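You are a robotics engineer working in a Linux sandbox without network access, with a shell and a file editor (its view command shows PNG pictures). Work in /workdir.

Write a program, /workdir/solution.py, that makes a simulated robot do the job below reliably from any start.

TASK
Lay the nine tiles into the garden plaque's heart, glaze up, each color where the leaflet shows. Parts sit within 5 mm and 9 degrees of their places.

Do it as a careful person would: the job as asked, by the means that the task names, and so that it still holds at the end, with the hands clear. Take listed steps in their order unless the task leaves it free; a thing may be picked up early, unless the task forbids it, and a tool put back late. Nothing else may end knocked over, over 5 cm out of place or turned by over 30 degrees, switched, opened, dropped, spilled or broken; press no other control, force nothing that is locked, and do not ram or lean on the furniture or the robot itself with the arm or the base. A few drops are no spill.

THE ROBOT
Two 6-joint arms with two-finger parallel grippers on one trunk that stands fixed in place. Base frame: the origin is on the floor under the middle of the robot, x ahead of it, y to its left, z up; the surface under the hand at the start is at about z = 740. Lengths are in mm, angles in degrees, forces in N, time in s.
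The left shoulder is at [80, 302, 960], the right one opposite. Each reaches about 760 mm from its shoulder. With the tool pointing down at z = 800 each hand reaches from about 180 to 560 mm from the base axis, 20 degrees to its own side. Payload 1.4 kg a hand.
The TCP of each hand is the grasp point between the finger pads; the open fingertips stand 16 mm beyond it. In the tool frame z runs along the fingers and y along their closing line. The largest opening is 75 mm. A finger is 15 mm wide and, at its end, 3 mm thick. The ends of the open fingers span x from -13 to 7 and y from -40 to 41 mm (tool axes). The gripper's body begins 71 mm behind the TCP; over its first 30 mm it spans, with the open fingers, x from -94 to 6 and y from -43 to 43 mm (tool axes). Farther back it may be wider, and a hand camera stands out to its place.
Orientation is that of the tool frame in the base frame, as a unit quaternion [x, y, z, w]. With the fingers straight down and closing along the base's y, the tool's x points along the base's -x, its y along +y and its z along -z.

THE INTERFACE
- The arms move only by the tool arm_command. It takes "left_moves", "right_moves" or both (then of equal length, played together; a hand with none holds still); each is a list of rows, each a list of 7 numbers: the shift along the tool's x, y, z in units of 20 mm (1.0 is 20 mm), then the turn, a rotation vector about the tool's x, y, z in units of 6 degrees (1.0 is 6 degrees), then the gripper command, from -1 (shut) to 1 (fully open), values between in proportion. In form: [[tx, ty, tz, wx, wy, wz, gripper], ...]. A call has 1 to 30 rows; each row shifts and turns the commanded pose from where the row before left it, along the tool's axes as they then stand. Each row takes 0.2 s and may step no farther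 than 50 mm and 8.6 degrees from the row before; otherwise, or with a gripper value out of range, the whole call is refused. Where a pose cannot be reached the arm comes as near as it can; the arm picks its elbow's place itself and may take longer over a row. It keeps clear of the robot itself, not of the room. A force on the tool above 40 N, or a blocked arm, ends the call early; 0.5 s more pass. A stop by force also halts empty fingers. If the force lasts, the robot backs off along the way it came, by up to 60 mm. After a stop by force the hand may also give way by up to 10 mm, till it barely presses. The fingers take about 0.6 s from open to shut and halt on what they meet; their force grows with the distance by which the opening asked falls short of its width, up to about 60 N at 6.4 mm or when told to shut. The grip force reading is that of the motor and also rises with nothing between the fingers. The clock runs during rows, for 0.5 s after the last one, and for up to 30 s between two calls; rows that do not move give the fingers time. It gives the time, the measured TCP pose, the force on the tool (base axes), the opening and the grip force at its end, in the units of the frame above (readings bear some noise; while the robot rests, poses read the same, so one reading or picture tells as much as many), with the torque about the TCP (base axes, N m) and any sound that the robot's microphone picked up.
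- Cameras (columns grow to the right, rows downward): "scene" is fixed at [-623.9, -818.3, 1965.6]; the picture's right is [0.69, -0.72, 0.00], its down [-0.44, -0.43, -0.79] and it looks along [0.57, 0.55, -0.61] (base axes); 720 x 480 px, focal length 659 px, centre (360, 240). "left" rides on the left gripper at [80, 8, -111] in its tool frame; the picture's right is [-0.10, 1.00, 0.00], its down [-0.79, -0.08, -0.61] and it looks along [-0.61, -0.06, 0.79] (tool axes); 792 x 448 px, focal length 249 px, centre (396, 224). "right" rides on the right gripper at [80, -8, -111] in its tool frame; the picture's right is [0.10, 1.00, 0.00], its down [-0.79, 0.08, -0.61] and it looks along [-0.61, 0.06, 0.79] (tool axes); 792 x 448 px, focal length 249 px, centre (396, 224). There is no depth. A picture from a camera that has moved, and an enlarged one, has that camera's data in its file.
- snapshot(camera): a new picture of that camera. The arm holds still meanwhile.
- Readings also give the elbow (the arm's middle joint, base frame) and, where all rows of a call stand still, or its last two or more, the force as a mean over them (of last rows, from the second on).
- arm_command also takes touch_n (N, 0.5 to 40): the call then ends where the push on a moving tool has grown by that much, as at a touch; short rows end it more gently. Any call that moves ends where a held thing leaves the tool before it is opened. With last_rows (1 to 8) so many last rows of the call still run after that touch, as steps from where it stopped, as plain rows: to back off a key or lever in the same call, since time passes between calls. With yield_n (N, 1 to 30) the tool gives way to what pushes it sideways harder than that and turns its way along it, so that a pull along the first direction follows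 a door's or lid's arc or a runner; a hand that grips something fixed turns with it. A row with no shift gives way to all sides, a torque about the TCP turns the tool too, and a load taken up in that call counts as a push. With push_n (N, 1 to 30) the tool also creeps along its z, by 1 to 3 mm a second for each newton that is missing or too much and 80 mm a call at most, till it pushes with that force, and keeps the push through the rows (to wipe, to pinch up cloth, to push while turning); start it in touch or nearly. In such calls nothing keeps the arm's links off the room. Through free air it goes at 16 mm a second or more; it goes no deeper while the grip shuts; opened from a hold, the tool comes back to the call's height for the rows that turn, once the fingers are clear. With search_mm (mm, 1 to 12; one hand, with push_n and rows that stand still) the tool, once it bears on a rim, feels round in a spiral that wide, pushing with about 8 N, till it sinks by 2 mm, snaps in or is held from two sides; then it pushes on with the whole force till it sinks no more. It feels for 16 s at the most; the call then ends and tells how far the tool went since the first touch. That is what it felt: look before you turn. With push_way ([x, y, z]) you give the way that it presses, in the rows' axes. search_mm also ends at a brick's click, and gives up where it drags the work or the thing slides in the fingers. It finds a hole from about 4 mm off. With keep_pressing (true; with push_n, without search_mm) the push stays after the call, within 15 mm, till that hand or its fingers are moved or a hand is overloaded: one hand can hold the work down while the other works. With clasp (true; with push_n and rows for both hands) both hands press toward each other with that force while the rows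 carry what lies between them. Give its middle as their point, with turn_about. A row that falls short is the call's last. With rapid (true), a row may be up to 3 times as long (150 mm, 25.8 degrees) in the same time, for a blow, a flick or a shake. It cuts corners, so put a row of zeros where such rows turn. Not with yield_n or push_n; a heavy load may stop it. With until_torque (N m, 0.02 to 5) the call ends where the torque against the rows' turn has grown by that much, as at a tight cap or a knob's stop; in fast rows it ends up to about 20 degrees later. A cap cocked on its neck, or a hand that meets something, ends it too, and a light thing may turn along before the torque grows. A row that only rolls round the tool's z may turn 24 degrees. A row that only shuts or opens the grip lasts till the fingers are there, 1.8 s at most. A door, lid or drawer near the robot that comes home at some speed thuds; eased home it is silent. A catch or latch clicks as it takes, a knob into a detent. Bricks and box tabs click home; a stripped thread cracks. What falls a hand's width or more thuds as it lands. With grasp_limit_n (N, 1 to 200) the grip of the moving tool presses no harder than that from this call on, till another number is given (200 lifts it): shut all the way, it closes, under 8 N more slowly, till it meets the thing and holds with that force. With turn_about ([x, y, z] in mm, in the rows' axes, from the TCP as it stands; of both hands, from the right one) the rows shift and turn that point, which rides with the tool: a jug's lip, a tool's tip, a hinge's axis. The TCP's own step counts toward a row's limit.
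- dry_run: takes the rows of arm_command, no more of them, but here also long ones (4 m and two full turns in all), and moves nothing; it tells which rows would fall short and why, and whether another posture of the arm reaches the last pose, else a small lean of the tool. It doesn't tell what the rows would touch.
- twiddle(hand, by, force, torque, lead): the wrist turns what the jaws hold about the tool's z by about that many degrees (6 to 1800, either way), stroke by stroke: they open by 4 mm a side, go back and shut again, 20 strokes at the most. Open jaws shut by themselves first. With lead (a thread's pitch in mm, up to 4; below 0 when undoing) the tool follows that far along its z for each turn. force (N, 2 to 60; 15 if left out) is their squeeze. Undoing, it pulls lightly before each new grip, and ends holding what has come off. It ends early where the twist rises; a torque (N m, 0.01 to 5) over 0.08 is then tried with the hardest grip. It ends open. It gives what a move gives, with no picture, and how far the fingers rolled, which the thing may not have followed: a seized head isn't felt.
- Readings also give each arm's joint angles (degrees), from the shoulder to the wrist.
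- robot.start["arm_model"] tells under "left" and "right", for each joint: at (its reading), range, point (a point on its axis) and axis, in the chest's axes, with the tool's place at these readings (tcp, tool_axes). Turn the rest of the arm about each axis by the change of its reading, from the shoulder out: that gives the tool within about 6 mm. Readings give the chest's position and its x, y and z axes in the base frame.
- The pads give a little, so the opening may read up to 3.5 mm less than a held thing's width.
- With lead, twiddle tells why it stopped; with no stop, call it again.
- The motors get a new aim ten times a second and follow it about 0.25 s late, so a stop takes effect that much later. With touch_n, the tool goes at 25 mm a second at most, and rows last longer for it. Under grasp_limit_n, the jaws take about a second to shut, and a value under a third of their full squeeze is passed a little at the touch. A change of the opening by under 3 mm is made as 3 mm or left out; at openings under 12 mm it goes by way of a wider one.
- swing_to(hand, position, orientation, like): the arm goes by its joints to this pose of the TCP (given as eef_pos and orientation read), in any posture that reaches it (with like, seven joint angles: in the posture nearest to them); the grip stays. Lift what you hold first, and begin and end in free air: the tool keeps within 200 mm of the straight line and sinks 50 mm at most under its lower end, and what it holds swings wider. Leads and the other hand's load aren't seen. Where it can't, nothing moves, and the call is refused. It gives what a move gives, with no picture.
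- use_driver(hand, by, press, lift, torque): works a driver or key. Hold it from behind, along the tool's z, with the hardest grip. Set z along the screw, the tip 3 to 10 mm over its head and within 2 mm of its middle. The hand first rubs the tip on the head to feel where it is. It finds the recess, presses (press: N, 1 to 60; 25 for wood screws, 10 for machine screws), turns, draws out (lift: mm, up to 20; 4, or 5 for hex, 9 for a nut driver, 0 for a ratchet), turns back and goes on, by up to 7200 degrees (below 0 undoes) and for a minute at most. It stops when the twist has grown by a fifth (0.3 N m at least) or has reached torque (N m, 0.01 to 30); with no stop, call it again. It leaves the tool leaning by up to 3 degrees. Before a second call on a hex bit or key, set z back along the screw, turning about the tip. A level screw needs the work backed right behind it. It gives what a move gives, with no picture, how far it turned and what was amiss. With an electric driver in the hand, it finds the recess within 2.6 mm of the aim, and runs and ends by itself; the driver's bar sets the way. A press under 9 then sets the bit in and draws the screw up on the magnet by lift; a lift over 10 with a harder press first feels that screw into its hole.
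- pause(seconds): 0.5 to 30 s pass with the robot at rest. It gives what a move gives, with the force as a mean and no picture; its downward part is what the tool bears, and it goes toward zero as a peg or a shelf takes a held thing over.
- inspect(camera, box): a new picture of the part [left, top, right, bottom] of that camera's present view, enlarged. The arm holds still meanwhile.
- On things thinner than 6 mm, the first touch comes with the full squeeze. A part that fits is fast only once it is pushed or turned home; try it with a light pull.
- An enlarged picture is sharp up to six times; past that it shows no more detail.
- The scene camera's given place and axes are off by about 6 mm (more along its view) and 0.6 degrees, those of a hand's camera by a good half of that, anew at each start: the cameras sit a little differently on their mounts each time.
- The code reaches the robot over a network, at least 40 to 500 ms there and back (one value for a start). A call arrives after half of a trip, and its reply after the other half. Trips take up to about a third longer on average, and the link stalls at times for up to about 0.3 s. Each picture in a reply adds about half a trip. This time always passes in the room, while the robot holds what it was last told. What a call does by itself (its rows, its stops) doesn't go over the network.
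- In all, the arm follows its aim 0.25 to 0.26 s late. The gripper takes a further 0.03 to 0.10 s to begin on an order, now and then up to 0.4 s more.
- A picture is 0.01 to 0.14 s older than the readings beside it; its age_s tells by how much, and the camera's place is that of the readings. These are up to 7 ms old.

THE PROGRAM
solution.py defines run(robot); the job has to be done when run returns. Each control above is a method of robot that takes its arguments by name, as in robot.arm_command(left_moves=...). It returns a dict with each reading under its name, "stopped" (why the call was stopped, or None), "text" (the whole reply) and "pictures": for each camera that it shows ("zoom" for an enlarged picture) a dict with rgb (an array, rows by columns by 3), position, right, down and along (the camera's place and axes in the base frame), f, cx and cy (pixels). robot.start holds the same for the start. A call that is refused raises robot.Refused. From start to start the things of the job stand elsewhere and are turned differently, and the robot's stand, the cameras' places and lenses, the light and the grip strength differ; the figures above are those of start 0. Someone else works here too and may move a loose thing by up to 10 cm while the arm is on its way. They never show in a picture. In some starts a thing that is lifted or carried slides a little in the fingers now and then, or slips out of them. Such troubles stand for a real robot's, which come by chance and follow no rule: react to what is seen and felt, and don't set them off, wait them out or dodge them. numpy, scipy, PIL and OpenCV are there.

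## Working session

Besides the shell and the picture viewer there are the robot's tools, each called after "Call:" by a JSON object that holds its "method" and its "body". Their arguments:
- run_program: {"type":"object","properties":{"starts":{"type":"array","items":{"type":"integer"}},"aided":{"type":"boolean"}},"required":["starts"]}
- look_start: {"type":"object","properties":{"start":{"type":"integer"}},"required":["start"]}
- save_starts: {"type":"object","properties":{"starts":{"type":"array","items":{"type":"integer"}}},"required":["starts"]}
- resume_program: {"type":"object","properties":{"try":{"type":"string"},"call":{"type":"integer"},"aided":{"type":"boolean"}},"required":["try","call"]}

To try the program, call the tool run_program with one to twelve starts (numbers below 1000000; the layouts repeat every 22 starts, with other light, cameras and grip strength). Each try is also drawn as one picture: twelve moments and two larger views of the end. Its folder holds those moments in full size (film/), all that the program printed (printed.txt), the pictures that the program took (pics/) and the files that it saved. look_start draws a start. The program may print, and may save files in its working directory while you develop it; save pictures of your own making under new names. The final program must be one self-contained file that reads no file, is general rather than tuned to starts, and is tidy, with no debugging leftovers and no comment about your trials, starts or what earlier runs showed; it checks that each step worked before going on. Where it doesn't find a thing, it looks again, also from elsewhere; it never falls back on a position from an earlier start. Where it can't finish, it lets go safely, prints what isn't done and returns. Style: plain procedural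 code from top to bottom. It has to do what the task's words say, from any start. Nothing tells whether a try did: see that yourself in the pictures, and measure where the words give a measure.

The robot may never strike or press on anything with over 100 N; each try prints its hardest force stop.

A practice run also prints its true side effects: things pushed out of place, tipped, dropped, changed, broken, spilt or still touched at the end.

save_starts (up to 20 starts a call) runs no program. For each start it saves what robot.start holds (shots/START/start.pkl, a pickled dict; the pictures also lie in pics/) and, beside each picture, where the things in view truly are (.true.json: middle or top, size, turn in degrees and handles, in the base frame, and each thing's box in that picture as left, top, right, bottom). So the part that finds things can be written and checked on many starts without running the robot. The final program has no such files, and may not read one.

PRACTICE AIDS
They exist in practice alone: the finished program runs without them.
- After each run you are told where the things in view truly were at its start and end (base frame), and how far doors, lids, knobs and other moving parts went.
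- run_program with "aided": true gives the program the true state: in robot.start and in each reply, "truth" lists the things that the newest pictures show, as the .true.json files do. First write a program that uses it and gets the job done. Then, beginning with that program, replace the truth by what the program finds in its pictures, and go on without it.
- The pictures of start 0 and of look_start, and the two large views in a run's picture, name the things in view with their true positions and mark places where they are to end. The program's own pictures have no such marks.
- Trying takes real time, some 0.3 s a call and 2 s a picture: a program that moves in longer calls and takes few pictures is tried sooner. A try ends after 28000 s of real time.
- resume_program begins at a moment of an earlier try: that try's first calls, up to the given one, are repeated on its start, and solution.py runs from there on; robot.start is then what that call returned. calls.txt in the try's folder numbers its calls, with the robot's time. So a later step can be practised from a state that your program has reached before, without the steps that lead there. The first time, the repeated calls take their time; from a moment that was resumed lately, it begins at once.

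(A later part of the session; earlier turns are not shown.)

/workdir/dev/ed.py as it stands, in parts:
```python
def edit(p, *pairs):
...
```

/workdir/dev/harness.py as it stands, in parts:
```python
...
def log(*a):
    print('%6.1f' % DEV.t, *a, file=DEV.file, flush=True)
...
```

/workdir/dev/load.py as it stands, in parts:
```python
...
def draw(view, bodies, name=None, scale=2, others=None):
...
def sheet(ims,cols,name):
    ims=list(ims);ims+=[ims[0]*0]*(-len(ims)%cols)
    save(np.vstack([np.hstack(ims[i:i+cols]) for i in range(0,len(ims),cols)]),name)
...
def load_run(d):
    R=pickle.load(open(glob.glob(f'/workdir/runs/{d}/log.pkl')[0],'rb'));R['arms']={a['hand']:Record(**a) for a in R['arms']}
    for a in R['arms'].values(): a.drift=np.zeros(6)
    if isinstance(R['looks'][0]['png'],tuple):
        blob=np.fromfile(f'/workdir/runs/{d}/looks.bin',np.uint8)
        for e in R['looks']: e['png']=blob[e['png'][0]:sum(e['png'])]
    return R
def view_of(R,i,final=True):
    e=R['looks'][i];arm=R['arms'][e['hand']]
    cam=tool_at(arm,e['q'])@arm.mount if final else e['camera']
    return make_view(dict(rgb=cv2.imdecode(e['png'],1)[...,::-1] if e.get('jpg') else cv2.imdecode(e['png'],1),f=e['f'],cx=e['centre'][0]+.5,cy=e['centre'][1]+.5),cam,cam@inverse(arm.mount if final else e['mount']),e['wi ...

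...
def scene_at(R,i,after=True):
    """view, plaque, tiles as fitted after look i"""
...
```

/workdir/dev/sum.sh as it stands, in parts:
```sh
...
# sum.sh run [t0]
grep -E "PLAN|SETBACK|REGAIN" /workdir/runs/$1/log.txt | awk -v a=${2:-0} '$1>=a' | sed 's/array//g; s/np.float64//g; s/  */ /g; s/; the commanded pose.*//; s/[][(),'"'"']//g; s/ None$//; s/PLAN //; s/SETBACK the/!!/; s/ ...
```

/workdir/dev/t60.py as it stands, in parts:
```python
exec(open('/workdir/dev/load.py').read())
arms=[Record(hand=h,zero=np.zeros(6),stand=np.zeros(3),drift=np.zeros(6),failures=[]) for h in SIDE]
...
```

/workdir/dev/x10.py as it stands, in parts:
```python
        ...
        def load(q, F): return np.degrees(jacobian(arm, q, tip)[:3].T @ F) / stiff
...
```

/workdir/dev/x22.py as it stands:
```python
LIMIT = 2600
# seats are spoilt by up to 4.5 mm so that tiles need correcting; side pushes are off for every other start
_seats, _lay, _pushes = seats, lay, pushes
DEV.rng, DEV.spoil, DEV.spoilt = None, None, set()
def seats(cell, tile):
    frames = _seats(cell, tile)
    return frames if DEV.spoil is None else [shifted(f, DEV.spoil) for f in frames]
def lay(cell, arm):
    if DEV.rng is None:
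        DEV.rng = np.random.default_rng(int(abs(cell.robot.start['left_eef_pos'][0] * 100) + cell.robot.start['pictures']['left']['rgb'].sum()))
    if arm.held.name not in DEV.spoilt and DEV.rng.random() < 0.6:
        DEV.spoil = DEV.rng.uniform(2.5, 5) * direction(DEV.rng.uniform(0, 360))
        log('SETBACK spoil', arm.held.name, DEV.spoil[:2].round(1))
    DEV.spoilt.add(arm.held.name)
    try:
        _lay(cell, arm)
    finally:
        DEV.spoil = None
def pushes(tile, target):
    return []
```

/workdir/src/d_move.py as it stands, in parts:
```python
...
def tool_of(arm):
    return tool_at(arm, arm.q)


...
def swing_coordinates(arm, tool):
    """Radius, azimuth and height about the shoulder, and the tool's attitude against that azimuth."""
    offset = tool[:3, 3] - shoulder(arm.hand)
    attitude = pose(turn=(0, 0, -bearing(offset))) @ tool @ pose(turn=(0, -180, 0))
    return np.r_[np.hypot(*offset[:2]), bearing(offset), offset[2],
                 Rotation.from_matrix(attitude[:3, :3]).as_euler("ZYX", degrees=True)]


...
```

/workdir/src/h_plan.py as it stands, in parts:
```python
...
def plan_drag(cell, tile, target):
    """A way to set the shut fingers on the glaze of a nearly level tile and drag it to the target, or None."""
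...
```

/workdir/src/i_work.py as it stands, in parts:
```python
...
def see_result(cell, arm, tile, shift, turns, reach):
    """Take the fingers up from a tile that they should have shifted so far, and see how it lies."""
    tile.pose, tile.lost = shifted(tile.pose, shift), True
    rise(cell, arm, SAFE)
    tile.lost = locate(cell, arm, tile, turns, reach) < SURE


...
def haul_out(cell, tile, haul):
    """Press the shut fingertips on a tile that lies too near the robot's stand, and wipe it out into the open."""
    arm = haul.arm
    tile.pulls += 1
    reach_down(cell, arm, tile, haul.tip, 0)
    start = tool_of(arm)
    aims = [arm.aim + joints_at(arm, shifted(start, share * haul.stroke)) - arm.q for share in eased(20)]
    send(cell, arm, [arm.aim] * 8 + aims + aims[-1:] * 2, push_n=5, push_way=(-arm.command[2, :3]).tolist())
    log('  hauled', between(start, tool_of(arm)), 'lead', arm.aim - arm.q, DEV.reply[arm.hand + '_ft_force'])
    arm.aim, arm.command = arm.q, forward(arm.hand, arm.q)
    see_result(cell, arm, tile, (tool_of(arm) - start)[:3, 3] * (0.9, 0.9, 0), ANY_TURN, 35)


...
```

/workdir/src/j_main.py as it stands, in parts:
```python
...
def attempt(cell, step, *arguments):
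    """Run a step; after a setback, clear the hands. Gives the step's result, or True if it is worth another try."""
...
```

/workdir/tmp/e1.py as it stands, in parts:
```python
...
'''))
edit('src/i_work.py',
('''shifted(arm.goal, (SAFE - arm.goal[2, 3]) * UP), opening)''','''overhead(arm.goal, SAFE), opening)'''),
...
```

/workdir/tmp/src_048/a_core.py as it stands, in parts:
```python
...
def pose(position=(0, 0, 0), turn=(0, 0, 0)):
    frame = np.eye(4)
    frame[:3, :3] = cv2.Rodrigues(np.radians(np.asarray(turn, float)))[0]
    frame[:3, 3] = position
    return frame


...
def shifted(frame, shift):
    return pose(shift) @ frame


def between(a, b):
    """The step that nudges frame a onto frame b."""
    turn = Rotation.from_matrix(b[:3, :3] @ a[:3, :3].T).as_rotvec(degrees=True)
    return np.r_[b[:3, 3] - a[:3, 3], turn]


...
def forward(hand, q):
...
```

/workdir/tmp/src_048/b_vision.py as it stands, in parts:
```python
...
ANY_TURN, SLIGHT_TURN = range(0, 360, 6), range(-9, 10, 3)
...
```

```bash
cd /workdir; for s in 331 354 361 341 343 348 360; do echo "== $s"; grep -E "SETBACK|HAUL \(|hauled|jump|TEXT|locate|at rest|Trace|Error" runs/050_start$s/log.txt | sed 's/array//g; s/np.float64//g; s/  */ /g; s/cam \[.*//' | cut -c1-200 | head -34; done
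```

```text
== 331
 179.5 SETBACK test blue [282.92 -55.45] to x 209 [ 385.34 -67.28 -202.13 -0. 0. -26. ]
 223.1 locate blue 0.97 [-4.74 -0.58 0. -0. -0. -0.52] 
 226.3 locate blue 0.96 [ 0.71 -0.23 -0. 0. 0. -0.08] 
 230.9 locate blue 0.95 [ 0.4 0.62 0. -0. -0. 0.24] 
 236.4 at rest [-0.73 0.78 -0.27 -0.56 0.36 0.24] lead [-0.07 -0.06 -0.19 0.25 -0.13 0.05]
 243.2 hauled [-56.39 -10.78 -2.87 -3.34 -1.25 1.52] lead [ 1.74 -1.09 1.73 2.67 0.64 0.37] [7.1, -2.5, 9.2]
 246.6 locate blue 0.95 [-9.79 2.69 0. 0. -0. -1.58] 
 246.6 SETBACK now at [218.75 -62.65] lost False
 254.0 anchor jump [12.6 -3.52 20.58 -2.74 -1.72 1.19]
 254.0 locate blue 0.99 [ -0.86 1.46 0. -0. -0. -101.12] 
 254.0 SETBACK state [221.14 -62.54] lost False
 254.0 HAUL ('left', 0.8, ([221.14, -62.54]), ([60.86, 0. ]), ([ 396.74, -66.04, -202.13, -0. , -8. , -26. ]))
 261.7 locate blue 0.98 [-1.32 -0.19 -0. -0. 0. -0.13] 
 265.0 locate blue 0.95 [ 0.08 0.02 -0. 0. -0. 0.01] 
 271.4 locate blue 0.98 [-0.14 0.32 -0. -0. 0. 0.12] 
 273.8 at rest [-0.23 0.64 0.23 -1.08 -0.17 -0.25] lead [-0.21 0.08 -0.11 -0.23 -0.14 -0.03]
 280.5 hauled [41.59 -5.16 -4.1 -0.83 4.91 1.18] lead [-0.93 -0.89 -1.08 0.13 4.21 -2.01] [-7.2, 4.4, 6.9]
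 284.0 locate blue 0.96 [ 0.77 1.92 0. 0. -0. -0.08] 
 284.0 SETBACK state [257.97 -65.12] lost False
== 354
 34.0 anchor jump [-1.75 2.25 -5.72 0.75 0.59 0. ]
 172.8 SETBACK test purple [ 271.7 -357.8] to x 205 [ 155.71 -21.79 -202.13 -50. -0. -26. ]
 206.2 locate purple 0.91 [-1.05 -0.18 -0. 0. 0. 0.11] 
 209.2 locate purple 0.92 [ 1.41 -0.08 -0. -0. -0. 0.27] 
 214.0 locate purple 0.87 [ 0.48 0.34 0. -0. -0. 0.02] 
 216.2 at rest [-0.82 0.8 0.61 -0.6 -0.32 -0.15] lead [-0.12 -0.16 -0.04 0.01 0.22 -0.2 ]
 223.2 hauled [-54.47 1.35 -1.81 0.8 -2.07 -0.48] lead [-0.47 -0.83 1.82 0.47 1.84 -0.48] [6.7, 0.6, 10.0]
 228.1 locate purple 0.92 [-10.91 0.73 0. 0. 0. 0.08] 
 228.1 SETBACK now at [ 212.63 -355.78] lost False
 237.2 TEXT None ["right hand out of reach, approached as far as the arm can: row 11 (row 11: the arm would meet the robot's body; short by 1.0 mm and 6.0 degrees)"]
 237.2 SETBACK right arm: out of reach
 239.8 SETBACK state [ 271.7 -357.8] lost True
 245.6 locate purple 0.91 [-0.98 2.71 0. -0. 0. 70.6 ] 
 245.6 SETBACK state [ 213.02 -357.29] lost False
 245.6 HAUL ('right', (1.6), ([ 213.02, -357.29]), ([68.98, 0. ]), ([ 163.39, -20.53, -202.13, -50. , 0. , -26. ]))
 257.1 locate purple 0.92 [-1.46 1.12 0. 0. 0. 0.57] 
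 260.2 locate purple 0.9 [ 1.26 -0.58 -0. -0. -0. -0.11] 
 265.1 locate purple 0.85 [ 0.63 -0.62 -0. 0. -0. 0.05] 
 265.1 at rest [ 0.41 -0.68 -0.32 -0.69 -1.03 -0.34] lead [-0.16 0.51 0.08 -0.36 0.25 0.15]
 272.6 hauled [38.54 -0.72 -3.29 0.97 7.28 1.22] lead [ 0.54 -2.23 -1.22 -3.26 -1.36 1.56] [-5.8, -0.4, 7.4]
 276.7 locate purple 0.93 [13.42 -0.75 0. 0. 0. 5.01] 
 276.7 SETBACK state [ 261.56 -358.76] lost False
 276.7 SETBACK test blue [ 291.69 -212.8 ] to x 197 [ 162.77 32.39 -201.7 25. 0. 39. ]
 294.0 anchor jump [-20.25 -0.65 19.34 1.54 6.81 1.94]
 294.0 locate blue 0.94 [ 3.04 2.81 -0. -0. 0. -0.55] 
 296.9 locate blue 0.96 [ 0.82 -1.08 -0. 0. -0. -0.05] 
 301.4 locate blue 0.9 [ 0.09 1.02 -0. -0. 0. 0.05] 
 303.6 at rest [-0.78 0.1 1.13 0.49 0.23 -0.07] lead [ 0.19 -0.15 -0.18 -0.07 -0.26 -0.15]
 310.3 hauled [-103.91 8.34 -3.78 2.16 5.11 -3.02] lead [ 0.78 -4.45 1.53 -1.68 3.89 -0.56] [5.6, -1.6, 10.2]
 315.3 locate blue 0.81 [-11.28 -0.18 0. 0. -0. 177.41] 
 315.3 SETBACK now at [ 190.84 -202.72] lost False
 324.4 anchor jump [ 1.81 0.58 16.77 1.53 4.21 -2.89]
 324.4 locate blue 0.54 [ -7.12 0.32 0. 0. 0. -60.35] 
 324.4 locate blue 0.38 [-12.7 20.67 0. 0. -0. 119.59] 
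== 361
 184.2 SETBACK test teal [273.33 -56.57] to x 185 [ 377.96 -70.63 -201.7 -0. -8. -39. ]
 236.0 locate teal 0.98 [ 0.99 -0.92 0. 0. -0. -0.53] 
 238.9 locate teal 0.97 [-0.31 -0.65 -0. 0. -0. -0.33] 
 245.3 locate teal 0.97 [ 0.63 0.2 0. -0. -0. 0.48] 
 247.6 at rest [ 0.62 0.12 0.6 -0.54 0.12 0.16] lead [ 0.01 0. -0.63 0.39 -0.39 -0.18]
 254.3 hauled [-78.05 -17.09 -3.61 -4.66 2.01 2.17] lead [ 1.57 -2.47 1.99 3.17 3.98 -0.63] [8.5, -1.2, 10.8]
 257.9 locate teal 1.0 [-6.35 0.02 0. -0. 0. 1.04] 
 257.9 SETBACK now at [198.04 -73.3 ] lost False
 266.0 anchor jump [13.12 -4.77 24.98 -3.56 1.03 1.82]
 266.0 locate teal 1.0 [ 2.41 7.23 -0. -0. 0. 166.64] 
 266.0 SETBACK state [200.41 -72.77] lost False
 266.0 HAUL ('left', 1.9, ([200.41, -72.77]), ([81.59, 0. ]), ([ 398.34, -69.36, -201.7 , -0. , -15. , -39. ]))
 275.2 locate teal 0.89 [-0.87 0.05 0. 0. 0. -0.18] 
 278.4 locate teal 0.98 [-2.37 -1.92 -0. -0. 0. -0.31] 
 283.1 locate teal 0.97 [-0.2 0.77 0. 0. 0. -0.02] 
 285.4 at rest [ 0.49 -0.4 0.55 -1.03 -0.04 0.04] lead [ 0.16 0.02 -0.24 0.36 -0.34 -0.13]
 292.2 hauled [64.41 -6.17 -4.32 -0.68 4.98 0.91] lead [-0.62 -1.68 -0.33 0.37 3.92 -1.77] [-4.9, 1.7, 6.6]
 295.7 locate teal 0.94 [-5.5 1.84 0. 0. -0. 0.9 ] 
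 295.7 SETBACK state [249.43 -77.58] lost False
== 341
 172.0 SETBACK test yellow [332.1 195.42] to x 212 [ 184.75 -34.48 -201.7 -25. 0. -39. ]
 215.0 locate yellow 0.94 [-3.82 0.03 -0. -0. 0. 0.45] 
 218.3 locate yellow 0.93 [ 0.73 1.4 -0. -0. -0. 0.02] 
 223.4 locate yellow 0.87 [ 0.83 0.28 -0. 0. 0. 2.07] 
 227.5 at rest [ 0.08 0.75 0.99 -1.72 -0.45 0.2 ] lead [-0.18 -0.2 0.04 -0.21 -0.23 -0.12]
 234.4 hauled [-126. -7.67 -4.14 -1.8 4.26 3.32] lead [ 0.6 -3.95 1.81 -1.37 3.6 -0.95] [7.1, 1.4, 10.3]
 239.2 locate yellow 0.98 [-14.3 1.54 0. 0. 0. 1.73] 
 239.2 SETBACK now at [202.15 191.77] lost False
 247.3 anchor jump [ 2.71 0.84 18.48 -1.17 3.34 2.64]
 247.3 locate yellow 0.96 [ 3.07 -0.65 0. -0. -0. -127.11] 
 247.3 SETBACK state [205.07 191.35] lost False
 247.3 HAUL ('left', 2.1, ([205.07, 191.35]), ([76.93, 0. ]), ([ 181.25, -36.83, -201.7 , -25. , 0. , -39. ]))
 257.0 locate yellow 0.99 [-3.55 -0.72 0. 0. 0. 0.07] 
 260.3 locate yellow 1.0 [ 0.2 1.01 -0. -0. 0. 0.12] 
 267.0 locate yellow 0.88 [ 0.49 0.46 -0. 0. -0. 0.17] 
 269.6 at rest [-0.74 1.12 0.03 -0.77 0.15 0.14] lead [-0.08 0.26 -0.26 -0.23 -0.22 -0.16]
 276.4 hauled [53.53 -1.99 -5.71 0.91 6.72 2.1 ] lead [-0.47 -3.04 -1. -2.17 1.94 -1.79] [-5.9, -0.2, 6.6]
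 280.4 locate yellow 0.98 [15.48 -1.58 0. 0. 0. 1.65] 
 280.4 SETBACK state [265.87 188.72] lost False
== 343
 184.6 SETBACK test orange [266.09 100.49] to x 203 [ 425.33 70.32 -202.13 0. -8. 26. ]
 219.8 locate orange 0.89 [-2.41 0.25 -0. 0. 0. 0.23] 
 223.0 locate orange 1.0 [ 0.43 -1.2 -0. 0. 0. -0.01] 
 227.6 locate orange 0.94 [-0.23 -0.5 -0. 0. -0. -0.18] 
 231.6 at rest [-0.29 -1.28 0.29 1.65 0.22 -0.05] lead [ 0.1 -0.02 -0.41 0.12 -0.4 -0.16]
 238.3 hauled [-44.46 17.88 -2.28 5.01 -2.33 -0.83] lead [ 1.4 -0.72 0.77 4.96 0.11 0.23] [7.2, 2.6, 9.3]
 241.7 locate orange 1.0 [-10.85 -2.67 0. -0. -0. 3.03] 
 241.7 SETBACK now at [213.02 112.47] lost False
 267.0 locate orange 0.98 [ 0.2 2.32 0. -0. 0. 15.61] 
 267.0 SETBACK state [214.2 114.32] lost False
 267.0 HAUL ('right', (1.1), ([214.2 , 114.32]), ([67.8, 0. ]), ([ 442.09, 69.59, -202.13, -0. , -15. , 26. ]))
 295.9 anchor jump [ 9.17 4.08 9.89 2.1 -0.81 -0.76]
 295.9 locate orange 0.94 [ 0.35 0.57 0. 0. -0. -0.29] 
 298.9 locate orange 0.95 [-0.64 -1.57 -0. 0. 0. 0.1 ] 
 305.2 locate orange 0.93 [-0.33 0.51 -0. -0. -0. -0.06] 
 307.5 at rest [ 0.17 1.35 0.34 1.72 -0.32 -0.19] lead [-0.04 -0.05 -0.22 -0.24 -0.15 -0.07]
 314.3 hauled [52.9 10.52 -4.44 2.4 4.03 -0.29] lead [-0.7 -1.14 -0.69 1.63 4.41 -1.64] [-6.9, -5.8, 6.7]
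 317.6 locate orange 0.99 [ 5.58 -2.57 0. 0. 0. -2.03] 
 317.6 SETBACK state [266.77 120.72] lost False
 317.6 SETBACK test pink [273.48 221.23] to x 202 [ 162.3 -29.04 -201.7 -50. -0. -39. ]
 342.8 locate pink 1.0 [-4.89 5.74 -0. -0. 0. -0.44] 
 346.0 locate pink 1.0 [ 0.95 -0.34 -0. 0. 0. 0.06] 
 352.2 locate pink 0.98 [ 0.52 0.55 0. -0. -0. 0.4 ] 
 354.7 at rest [ 0.17 -0.06 0.8 0.04 0.26 -0.2 ] lead [-0.18 -0.02 0.08 -0.43 0.24 0.04]
 361.6 hauled [-88.16 7.45 -3.78 2.88 6.22 1.4 ] lead [ 0.57 -5.07 1.55 -3.42 0.23 -0.81] [7.9, 2.2, 9.6]
 366.7 locate pink 1.0 [ 5.79 -2.91 0. 0. -0. 3.09] 
 366.7 SETBACK now at [196.5 230.97] lost False
 374.5 anchor jump [-3.27 2.53 19.38 2.5 6.13 1.25]
 374.5 locate pink 0.97 [-0.45 -1.89 0. 0. 0. 60.77] 
 374.5 SETBACK state [197.55 230.11] lost False
 374.5 HAUL ('left', (2.7), ([197.55, 230.11]), ([84.45, 0. ]), ([ 154.28, -26.94, -201.7 , -50. , 0. , -39. ]))
 385.6 locate pink 0.98 [-3.02 0.42 0. -0. 0. -0.74] 
 388.7 locate pink 1.0 [ 0.24 -0.79 -0. -0. 0. 0.21] 
 393.6 locate pink 0.95 [ 0.52 -0.01 0. -0. -0. 0.08] 
== 348
 164.7 SETBACK test teal [297.37 -25.66] to x 187 [ 349.61 -68.67 -201.7 -0. -8. -39. ]
 207.7 locate teal 0.97 [-6.36 -4.43 0. -0. -0. -0.2 ] 
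 210.6 locate teal 0.99 [-0.36 -0.3 0. 0. 0. 0.02] 
 215.0 locate teal 0.86 [-0.45 -0.39 0. 0. 0. 0.01] 
 217.1 at rest [-0.1 -0.47 0.59 -1.16 -0.06 -0.02] lead [ 0.19 -0.36 -0.08 -0.23 -0.55 -0.12]
 223.8 hauled [-101.09 -20.48 -2. -5.63 1.17 2.04] lead [ 1.37 -2.08 1.59 4.18 3.8 -0.97] [7.3, -1.2, 9.4]
 227.4 locate teal 0.89 [-6.12 -1.6 0. -0. -0. 1.84] 
 227.4 SETBACK now at [193.09 -50.81] lost False
 238.5 anchor jump [12.69 -5.5 22.11 -3.89 0.87 1.86]
 238.5 locate teal 0.91 [ -7.49 5.81 0. -0. -0. -91.82] 
 238.5 SETBACK state [194.51 -50.19] lost False
 238.5 HAUL ('left', 1.8, ([194.51, -50.19]), ([87.49, 0. ]), ([ 375.14, -68.99, -201.7 , -0. , -8. , -39. ]))
 250.7 locate teal 0.98 [-3.3 1.46 -0. -0. 0. -0.08] 
 253.6 locate teal 0.95 [-1.9 -2.13 0. 0. 0. -0.58] 
 258.0 locate teal 0.77 [-0.6 -0.47 0. 0. -0. -0.47] 
 260.0 at rest [-0.76 0.9 0.17 -0.01 0.44 -0.06] lead [ 0.22 -0.05 0.01 0.03 -0.49 -0.14]
 266.7 hauled [65.47 -2.83 -7.58 0.75 5.54 0.97] lead [-0.84 -2.16 -0.45 -0.78 3.36 -1.68] [-8.6, 4.0, 7.3]
 269.9 locate teal 0.96 [ 2.58 0.09 0. -0. 0. 1.71] 
 269.9 SETBACK state [250.21 -53.78] lost False
== 360
 126.5 anchor jump [-2.53 -1.5 -4.86 -0.44 0.7 0. ]
 161.1 SETBACK test teal [300.41 142.02] to x 214 [ 220.66 -45.72 -202.13 -25. 0. -26. ]
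 205.8 locate teal 0.98 [ 1.9 -2.42 0. 0. -0. 0.1 ] 
 208.7 locate teal 1.0 [ 0.39 0.13 -0. -0. -0. -0.04] 
 213.0 locate teal 0.96 [ 0.41 0.85 0. 0. -0. 0.32] 
 217.8 at rest [-0.34 0.96 0.84 -1.12 -0.17 0.06] lead [ 0. 0.02 -0.09 -0.23 -0.15 -0.1 ]
 224.4 hauled [-68.43 -4.84 -1.47 -1.19 -3.06 0.59] lead [ 1.18 -0.24 1.83 1.16 -1.1 0.23] [7.9, 0.7, 11.3]
 228.7 locate teal 0.98 [-12.23 2.43 0. 0. -0. -0.56] 
 228.7 SETBACK now at [229.3 138.66] lost False
 235.8 anchor jump [11.69 -2.78 12.62 -0.8 -3.06 0.83]
 235.8 locate teal 0.92 [ 1.58 -1.71 -0. 0. 0. 70.07] 
 235.8 SETBACK state [231.58 138.29] lost False
 262.7 locate teal 0.97 [-4.27 -0.09 -0. 0. 0. 0.11] 
 265.6 locate teal 0.98 [-0.22 0.88 -0. -0. -0. -0.43] 
 269.7 locate teal 0.96 [ 0.72 0.33 0. -0. -0. 0.57] 
 277.4 at rest [ 0.56 0.17 -1.12 0.58 0.16 -0.01] lead [-0.09 0.12 -0.16 0.06 -0.3 -0.17]
 308.5 locate teal 0.97 [-0.26 0.81 -0. -0. 0. -0.44] 
 308.5 SETBACK state [493.08 101.12] lost False
 308.5 SETBACK test red [ 312.21 -167.49] to x 210 [ 200.1 41.47 -202.13 25. 0. 26. ]
 317.0 locate red 0.97 [ 1.27 0.51 0. 0. 0. -0.54] 
 319.8 locate red 1.0 [ 0.7 0.45 -0. -0. -0. 0.04] 
 325.4 locate red 0.89 [ 0.11 0.11 0. 0. -0. 0.1 ] 
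 327.4 at rest [ 0.9 -0.32 0.87 0.54 -1.05 0.32] lead [-0.11 -0.17 0.3 -0.68 0.08 -0.29]
 334.0 hauled [-91.05 4.08 -1.35 1.25 -1.51 -0.95] lead [ 0.94 -0.64 1.83 0.13 0.34 -0.11] [7.7, -0.3, 9.3]
 338.4 locate red 0.93 [-14.13 0.65 0. -0. 0. -0.09] 
 338.4 SETBACK now at [ 218.22 -162.09] lost False
 345.7 anchor jump [12.84 2.03 10.76 0.78 -1.53 -1.21]
 345.7 locate red 0.97 [ 1.79 0.1 0. 0. 0. -147.38] 
 345.7 SETBACK state [ 219.79 -163.9 ] lost False
 345.7 HAUL ('right', 1.2, ([ 219.79, -163.9 ]), ([62.21, 0. ]), ([ 209.89, 40.42, -202.13, 25. , 0. , 26. ]))
 357.1 locate red 0.93 [-3.24 2.41 -0. -0. 0. 0.58] 
 360.0 locate red 0.95 [ 1.2 0.45 -0. 0. -0. -0.26] 
 364.4 locate red 0.9 [ 0.14 -0.01 0. -0. -0. -0.15] 
 366.3 at rest [-0.03 -0.98 0.71 0.88 -0.87 0.02] lead [-0.09 -0.03 0.26 -0.35 -0.24 -0.14]
```

```bash
cd /workdir && awk '$1>=315' runs/050_start354/log.txt | grep -v -E "rest |MARK" | sed 's/array//g; s/np.float64//g; s/  */ /g' | cut -c1-170 | head -40; python3 - <<'EOF'
exec(open('/workdir/dev/load.py').read())
R=load_run('050_start354')
ids=[i for i,e in enumerate(R['looks']) if 312<e['t']<360][:9]
ims=[]
for i in ids:
    v,B=scene_at(R,i);im=draw(v,B,scale=1)
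    im=np.ascontiguousarray(cv2.resize(im,(528,299))[::-1,::-1]);cv2.putText(im,str(i),(5,25),0,.8,(255,255,0),2);ims.append(im)
sheet(ims,3,'a')
EOF
```

```text
 315.3 look 35 right f=474 call 116
 315.3 locate blue 0.81 [-11.28 -0.18 0. 0. -0. 177.41] cam [-0.02 0.28 -1.16] place up 1.0
 315.3 SETBACK now at [ 190.84 -202.72] lost False
 324.4 anchor jump [ 1.81 0.58 16.77 1.53 4.21 -2.89]
 324.4 look 36 right f=248 call 120
 324.4 look 37 right f=609 call 121
 324.4 locate blue 0.54 [ -7.12 0.32 0. 0. 0. -60.35] cam [ 0.17 0.15 -0.5 ] place up 1.0
 324.4 look 38 right f=602 call 122
 324.4 locate blue 0.38 [-12.7 20.67 0. 0. -0. 119.59] cam [ 0.04 0.32 -0.34] place up 1.0
 324.4 look 39 right f=557 call 123
 324.4 locate blue 0.1 [ -31.04 2.48 -0. -0. 0. -130.82] cam [ 0.08 -0.09 -0.15] place up 1.0
 334.4 look 40 right f=248 call 126
 334.4 look 41 right f=568 call 127
 334.4 locate blue 0.73 [ -6.6 0.36 0. 0. 0. -60.27] cam [ 0.1 0.2 -0.47] place up 1.0
 334.4 look 42 right f=583 call 128
 334.4 locate blue 0.38 [-17.4 21.19 -0. 0. -0. 119.75] cam [0.04 0.27 0.33] place up 1.0
 334.4 look 43 right f=583 call 129
 334.4 locate blue 0.08 [ -29.26 -2.63 -0. -0. 0. -137.89] cam [ 0.02 -0.06 -0. ] place up 1.0
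 334.4 look 44 right f=1239 call 130
 334.4 locate blue 0.36 [ 53.82 6.51 0. -0. -0. -17.96] cam [ 0.32 0.06 -0.03] place up 1.0
 334.4 SETBACK state [ 191.4 -203.64] lost False
 334.4 PLAN blue None None None None
 334.4 HAUL ('right', (3.2), ([ 191.4 , -203.64]), ([90.6, 0. ]), ([ 162.94, 36.26, -201.7 , 25. , 0. , 39. ]))
 351.3 look 45 right f=482 call 133
 351.3 locate blue 0.86 [-1.52 1.91 0. -0. 0. -0.39] cam [-0.16 0.31 -1.3 ] place up 1.0
 354.6 look 46 right f=485 call 135
 354.6 locate blue 0.84 [ 0.02 0.16 -0. -0. -0. -0.16] cam [-0. -0.03 1.41] place up 1.0
 359.4 down [ 0.65 0.42 0.92 0.98 -0.78 0.02] lead [ 0.17 0.71 -0.01 -0.55 -0.29 -0.06]
 359.4 look 47 right f=460 call 138
 359.4 locate blue 0.94 [ 0.22 0.21 0. -0. 0. 0.09] cam [ 0.1 -0.26 1.32] place up 1.0
 368.3 hauled [66.23 3.26 -3.95 -0.75 6.85 -1.52] lead [-0.48 -3.2 -0.74 -2.67 1.88 -1.46] [-6.1, 1.5, 7.5]
 372.2 look 48 right f=442 call 142
 372.2 locate blue 0.98 [ 10.21 0.79 0. 0. -0. 176.6 ] cam [-0. 0.2 -0.39] place up 1.0
 372.2 SETBACK state [ 259.93 -197.62] lost False
 383.9 END cpu 99 mem 167
```

View /workdir/tmp/a.png

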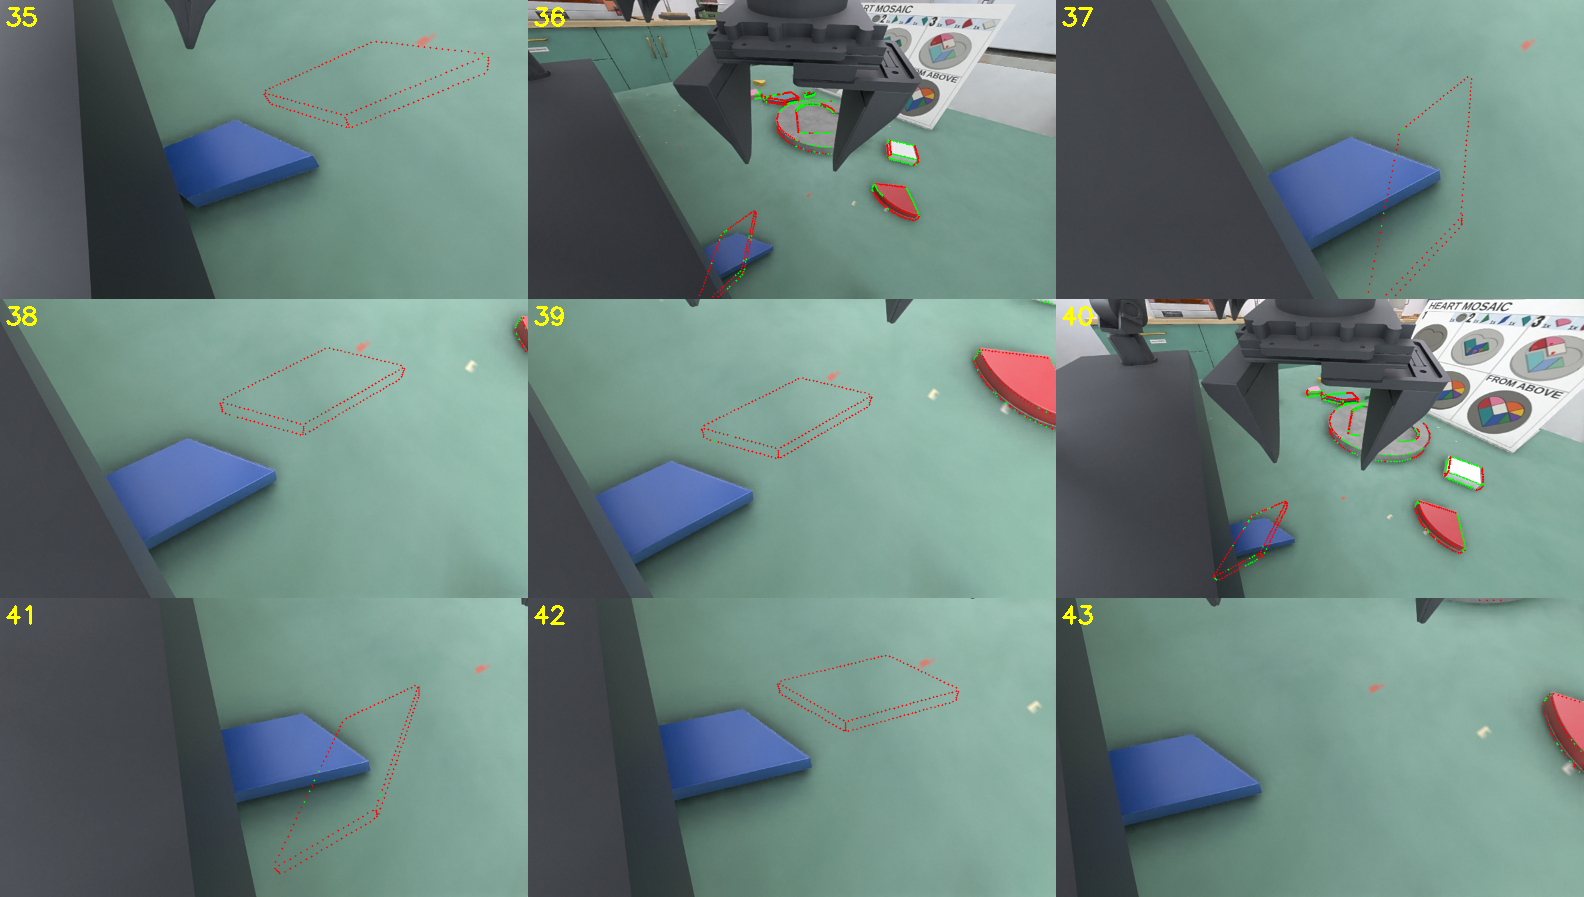

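```bash
cd /workdir && sed -n 1,150p src/b_vision.py; grep -n "def search" -A42 src/c_find.py; grep -n "def colour_match" -A22 src/c_find.py
```

```text
# ---------------------------------------------------------------- seeing

# Hue, its tolerance, and the least saturation of each glaze and of the tiles' bare backs.
HUES = {"red": (357, 16, 0.2), "orange": (20, 18, 0.15), "yellow": (47, 18, 0.15), "green": (138, 30, 0.33),
        "teal": (189, 20, 0.2), "blue": (222, 24, 0.2), "purple": (262, 28, 0.15), "pink": (333, 24, 0.08),
        "clay": (38, 22, 0.04)}
SAME_SHAPE = (("red", "pink", "orange"), ("purple", "yellow"))
ANY_TURN, SLIGHT_TURN = range(0, 360, 6), range(-9, 10, 3)
SEEN, SURE = 0.62, 0.8

# How far a fit may move a thing or a camera, in mm along and degrees about the base axes.
LEVEL = np.array([1, 1, 1e-3, 1e-3, 1e-3, 1])
FREE = np.array([1, 1, 1, 2, 2, 2])
FIXED = np.full(6, 1e-3)
CALIBRATED = np.array([2.5, 2.5, 2.5, 0.4, 0.4, 0.4])


def make_view(picture, camera, tool=None, width=None):
    """A picture with its camera, as given and as fitted; free marks the pixels that the hand does not cover."""
    view = Record(image=np.array(picture["rgb"], np.uint8), f=picture["f"], camera=camera, given=camera,
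                  centre=np.array([picture["cx"], picture["cy"]]) - 0.5, creases=True, distances=None)
    view.free = np.zeros(view.image.shape[:2], np.uint8)
    view.free[3:-3, 3:-3] = 1
    for hull in hand_hulls(width) if tool is not None else ():
        pixels = project(view, apply(tool, hull))[0]
        cv2.fillConvexPoly(view.free, cv2.convexHull(pixels.round().astype(np.int32)), 0)
    return view


def project(view, points):
    local = (points - view.camera[:3, 3]) @ view.camera[:3, :3]
    depth = np.maximum(local[:, 2], 1.0)
    return view.f * local[:, :2] / depth[:, None] + view.centre, depth


def at_level(view, pixel, z):
    ray = view.camera[:3, :3] @ np.r_[(pixel - view.centre) / view.f, 1]
    return view.camera[:3, 3] + ray * (z - view.camera[2, 3]) / ray[2]


def look_up(image, pixels):
    grid = pixels.clip(-9, 9999).astype(np.float32).reshape(len(pixels), -1, 2)
    return np.float32(cv2.remap(image, grid, None, cv2.INTER_LINEAR)).reshape(pixels.shape[:-1] + image.shape[2:])


def inside(outline, points):
    a, b = outline[None], np.roll(outline, -1, 0)[None]
    x, y = points[:, :1], points[:, 1:2]
    crosses = (a[..., 1] > y) != (b[..., 1] > y)
    at = a[..., 0] + (y - a[..., 1]) * (b[..., 0] - a[..., 0]) / np.where(crosses, b[..., 1] - a[..., 1], 1)
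    return (crosses & (x < at)).sum(1) % 2 == 1


def hidden(body, eye, points):
    """Which of the points the body hides from the eye."""
    back = inverse(body.pose)
    eye, points = apply(back, eye), apply(back, points)
    start = points @ body.planes[:, :3].T + body.planes[:, 3] - 0.3
    rate = (eye - points) @ body.planes[:, :3].T
    t = -start / np.where(np.abs(rate) < 1e-9, 1e-9, rate)
    covered = np.where(rate < 0, t, 0).max(1).clip(0) < np.where(rate >= 0, t, 1).min(1).clip(None, 1)
    if body.name == "plaque":
        low = points[:, 2] < RIM - 1
        rim = points[low] + (eye - points[low]) * ((RIM - points[low, 2]) / (eye[2] - points[low, 2]))[:, None]
        covered[low] = (np.hypot(*rim[:, :2].T) < RADIUS - 1) & ~inside(body.outline, rim)
    return covered


def sunk(tile, others):
    """Whether the tile's pose has it reach into the plaque or into another tile."""
    core = apply(tile.pose, np.vstack([tile.brim * (0.8, 0.8, z) for z in (-0.55, 0.55)]))
    return any(hidden(other, tile.pose[:3, 3] + 500 * UP * (other.name == "plaque"), core).any()
               for other in others if other is not tile and not other.lost)


def in_sight(view, points, others):
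    """Which of the points are in the picture, and hidden neither by the hand nor by one of the bodies."""
    pixels, depth = project(view, points)
    seen = (depth > 20) & (look_up(view.free, pixels) > 0)
    for other in others:
        if other.pose is not None and seen.any():
            seen[seen] = ~hidden(other, view.camera[:3, 3], points[seen])
    return seen


def mostly_shown(view, tile, others):
    return in_sight(view, apply(tile.pose, tile.brim), [other for other in others if other is not tile]).mean() > 0.6


def facing_edges(view, body, frame):
    """The edges that face the camera, rounded ones at the line where they show; creases show both their faces."""
    eye = apply(inverse(frame), view.camera[:3, 3])
    rows = (body.back_edges if body.name in PATTERN and eye[2] < -THICK / 2 else body.edges).copy()
    ray = eye - rows[:, :3]
    ray /= np.linalg.norm(ray, axis=1)[:, None]
    seen = sum((ray * rows[:, k:k + 3]).sum(1) > 0.03 for k in (6, 9))
    crease, grazed = rows[:, 6:9] + rows[:, 9:12], np.cross(rows[:, 3:6], ray)
    outward = np.where(seen[:, None] == 1, grazed * np.sign((grazed * crease).sum(1))[:, None], crease)
    rows[:, :3] += rows[:, 13:] * outward / (np.linalg.norm(outward, axis=1)[:, None] + 1e-9)
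    return rows[(seen >= rows[:, 12]) & (view.creases | (seen < 2))]


def visible_edges(view, body, others):
    rows = facing_edges(view, body, body.pose)
    others = [other for other in others if other is not body or body.name == "plaque"]
    return rows[in_sight(view, apply(body.pose, rows[:, :3]), others)]


def edge_geometry(view, frame, rows):
    """Edge points in space and in the picture, their normals there, and pixels along these per mm of shift."""
    points = apply(frame, rows[:, :3])
    pixels, depth = project(view, points)
    along = project(view, points + 0.5 * rows[:, 3:6] @ frame[:3, :3].T)[0] - pixels
    normal = along[:, ::-1] * (1, -1) / (np.linalg.norm(along, axis=1)[:, None] + 1e-9)
    slope = np.c_[normal * view.f, -(normal * (pixels - view.centre)).sum(1)] / depth[:, None]
    return points, pixels, normal, slope @ view.camera[:3, :3].T


def find_edges(view, pixels, normal, window):
    """Offset along each normal to the likeliest colour step, and how clear that step is."""
    offsets = np.arange(-np.ceil(window) - 5, np.ceil(window) + 6)
    line = pixels[:, None] + normal[:, None] * offsets[None, :, None]
    along = normal[:, None, ::-1] * (-1, 1)
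    profile = sum(look_up(view.image, line + k * along) for k in range(-2, 3)) / 5
    rise = np.linalg.norm(profile[:, 2:] - profile[:, :-2], axis=2) / 2
    rise = rise[:, 3:-3] - 0.8 * np.minimum(rise[:, :-6], rise[:, 6:])
    before, peak, after, offsets = rise[:, :-2], rise[:, 1:-1], rise[:, 2:], offsets[5:-5]
    merit = ((peak >= before) & (peak > after) & (peak > 1.5)) * peak / (np.abs(peak) + 6)
    merit *= np.exp(-2 * (offsets / window) ** 2)
    row, best = np.arange(len(pixels)), merit.argmax(1)
    a, b, c = before[row, best], peak[row, best], after[row, best]
    fine = np.clip(0.5 * (a - c) / np.minimum(a - 2 * b + c, -1e-6), -0.5, 0.5)
    return offsets[best] + fine, (merit[row, best] > 0) * b / (np.abs(b) + 3)


def fit(view, bodies, spreads, camera_spread, others, windows):
    """Move the camera and the bodies onto the picture's edges; spreads say how far each may be off (mm, degrees)."""
    start = [view.camera] + [body.pose for body in bodies]
    prior = 1 / np.concatenate([camera_spread, *spreads]) ** 2
    for window in windows:
        matches = []
        for k, body in enumerate(bodies):
            rows = visible_edges(view, body, others)
            if len(rows):
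                _, pixels, normal, _ = edge_geometry(view, body.pose, rows)
                offset, weight = find_edges(view, pixels, normal, window)
                matches.append((k, rows, pixels + offset[:, None] * normal, weight))
        scale = max(0.6, window / 4)
        for _ in range(3):
            now = [view.camera] + [body.pose for body in bodies]
71:def search(view, body, frame, turns, reach, settle=np.asarray):
72-    """The frame turned, settled, and slid level by up to reach mm to where the view suggests the body; best first."""
73-    scale = view.f / project(view, frame[None, :3, 3])[1][0]
74-    frames = [settle(nudged(frame, np.r_[0, 0, 0, 0, 0, turn])) for turn in turns]
75-    slack = max(1.5, turns.step * body.radius * scale / 100)
76-    found = slide(view, body, frames, int(min(reach * scale, 110)) + 2, slack)
77-    return [shifted(frame, at_level(view, pixel, frame[2, 3]) - frame[:3, 3]) for _, pixel, frame in found]
78-
79-
80-def best_fit(view, tile, frames, spread, camera_spread, others, windows):
81-    """Fit the tile from each of the frames; leaves it and the camera at the best fit and gives its support."""
82-    given, best = view.camera, (0.0, view.camera, tile.pose)
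83-    for frame in frames:
84-        view.camera, tile.pose = given, frame
85-        fit(view, [tile], [spread], camera_spread, others, windows)
86-        score = support(view, tile, others) * (0.75 if sunk(tile, others) else 1)
87-        best = max(best, (score, view.camera, tile.pose), key=lambda item: item[0])
88-    score, view.camera, tile.pose = best
89-    return score
90-
91-
92-def best_camera(view, plaque, cameras, spread, others, windows):
93-    """Fit the camera to the plaque from each pose until one suits; leaves it at the best and gives its support."""
94-    best = (0.0, view.camera)
95-    for view.camera in cameras:
96-        fit(view, [plaque], [FIXED], spread, others, windows)
97-        best = max(best, (support(view, plaque, others), view.camera), key=lambda item: item[0])
98-        if best[0] > 0.88:
99-            break
100-    score, view.camera = best
101-    return score
102-
103-
104-def cameras_near(view, plaque):
105-    """Poses that the camera may have if it is up to some 15 mm off."""
106-    given = view.camera
107-    yield given
108-    for rise in 0, 5, -5, 10, -10:
109-        view.camera = raised = shifted(given, rise * UP)
110-        yield plaque.pose @ inverse(search(view, plaque, plaque.pose, range(0, 1, 2), 15)[0]) @ raised
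111-
112-
113-def cameras_anywhere(view, plaque):
57:def colour_match(view, tile):
58-    """From 0.3 to 1, how well the tile shows its own glaze, and bare clay where it should."""
59-    if wrong_side_up(view, tile) or not mostly_shown(view, tile, []):
60-        return 0.3
61-    side, face = facing_side(view, tile)
62-    whole, back = silhouette(view, apply(tile.pose, tile.corners)), face & (side < 0)
63-    names = next((names for names in SAME_SHAPE if tile.name in names), [tile.name])
64-    shares = {name: share_of(view, whole & ~back, name) for name in names}
65-    if max(shares, key=shares.get) != tile.name:
66-        return 0.3
67-    glaze = max(shares[tile.name], share_of(view, whole & ~face, tile.name))
68-    return min(1.0, 0.3 + 2 * glaze + 0.4 * share_of(view, back, "clay"))
69-
70-
71-def search(view, body, frame, turns, reach, settle=np.asarray):
72-    """The frame turned, settled, and slid level by up to reach mm to where the view suggests the body; best first."""
73-    scale = view.f / project(view, frame[None, :3, 3])[1][0]
74-    frames = [settle(nudged(frame, np.r_[0, 0, 0, 0, 0, turn])) for turn in turns]
75-    slack = max(1.5, turns.step * body.radius * scale / 100)
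76-    found = slide(view, body, frames, int(min(reach * scale, 110)) + 2, slack)
77-    return [shifted(frame, at_level(view, pixel, frame[2, 3]) - frame[:3, 3]) for _, pixel, frame in found]
78-
79-
```

```bash
cd /workdir && python3 - <<'EOF'
exec(open('/workdir/dev/load.py').read())
R=load_run('050_start354')
# plate's lower front edge and upper front edge in several views -> planes -> line
def plane(i,a,b,col,row):
    v=view_of(R,i,False); H,W=v.image.shape[:2]
    def ray(p):
        u,w=W-(p[0]-528*col)*W/528,H-(p[1]-299*row)*H/299
        return v.camera[:3,:3]@np.array([(u-v.centre[0])/v.f,(w-v.centre[1])/v.f,1])
    n=np.cross(ray(a),ray(b)); n/=np.linalg.norm(n); c=v.camera[:3,3]
    n=n/np.hypot(n[0],n[2]); print(i,n,c); return n[[0,2]], n@c-n[1]*-230
low=[plane(35,(112,0),(214,298),0,0),plane(37,(1152,0),(1356,298),2,0),plane(41,(192,598),(258,896),0,2)]
up=[plane(35,(72,0),(92,298),0,0),plane(37,(1128,0),(1334,298),2,0),plane(41,(160,598),(196,896),0,2)]
for E in low,up:
    print(np.linalg.lstsq(np.array([e[0] for e in E]),np.array([e[1] for e in E]),rcond=None)[:2])
EOF
```

```text
35 [-0.94 -0.06  0.34] [ 229.53 -319.86  917.32]
37 [-1.   -0.11  0.03] [ 197.14 -303.48  977.73]
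41 [-0.98 -0.07  0.19] [ 222.56 -322.46  977.86]
35 [-0.81 -0.06  0.59] [ 229.53 -319.86  917.32]
37 [-1.   -0.13  0.05] [ 197.14 -303.48  977.73]
41 [-0.96 -0.06  0.29] [ 222.56 -322.46  977.86]
(array([183.17, 805.16]), array([0.16]))
(array([181.42, 860.35]), array([0.31]))
```

```bash
cd /workdir && cat > tmp/e2.py <<'EOF'
import sys; sys.path.insert(0,'dev')
from ed import edit
edit('src/i_work.py',
('''    arm.aim, arm.command = arm.q, forward(arm.hand, arm.q)
    see_result(cell, arm, tile, (tool_of(arm) - start)[:3, 3] * (0.9, 0.9, 0), ANY_TURN, 35)
''','''    see_result(cell, arm, tile, (tool_of(arm) - start)[:3, 3] * (1, 1, 0), ANY_TURN, 35)
    anchor(cell, arm)
'''))
EOF
python3 tmp/e2.py && cat dev/x22.py > dev/x26.py && cat >> dev/x26.py <<'EOF'
_anchor, _lay_mosaic = anchor, lay_mosaic
def anchor(cell, arm):
    before = forward(arm.hand, arm.q)
    _anchor(cell, arm)
    jump = between(before, forward(arm.hand, arm.q))
    if np.abs(jump).max() > 6: log('  anchor jump', jump)
def lay_mosaic(cell):
    rng = np.random.default_rng(1 + int(cell.robot.start['pictures']['left']['rgb'].sum()))
    T = {t.name: t for t in cell.tiles}
    natural = not T['white'].lost and not T['purple'].lost and T['white'].pose[0, 3] > 670 and T['purple'].pose[0, 3] > 670
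    if natural:
        global seats, lay, pushes
        seats, lay, pushes = _seats, _lay, _pushes
    for tile in sorted([t for t in cell.tiles if not t.lost], key=lambda t: t.pose[0, 3])[:1]:
        if tile.pose[0, 3] > 345 or natural: break
        for x in rng.uniform(175, 200), 205, 215:
            origin = tile.pose
            target = shifted(origin, (x - origin[0, 3], 0, 0))
            tile.pose = target
            keep = cell.charted.copy(); cell.charted[:] = True
            inward = plan_drag(cell, tile, origin)
            cell.charted = keep
            tile.pose = origin
            log('SETBACK test', tile.name, origin[:2, 3], 'to x', round(x), inward and swing_coordinates(inward.arm, target @ inward.tip))
            if inward: break
        else: break
        inward.stroke = -inward.stroke
        attempt(cell, haul_out, tile, inward)
        log('SETBACK now at', tile.pose[:2, 3], 'lost', tile.lost)
        tile.pose, tile.lost, tile.pulls = shifted(origin, (min(0, tile.pose[0, 3] + 95 - origin[0, 3]), 0, 0)), False, 0
    _lay_mosaic(cell)
EOF
dev/build.sh x26
```

```text
(no output)
```

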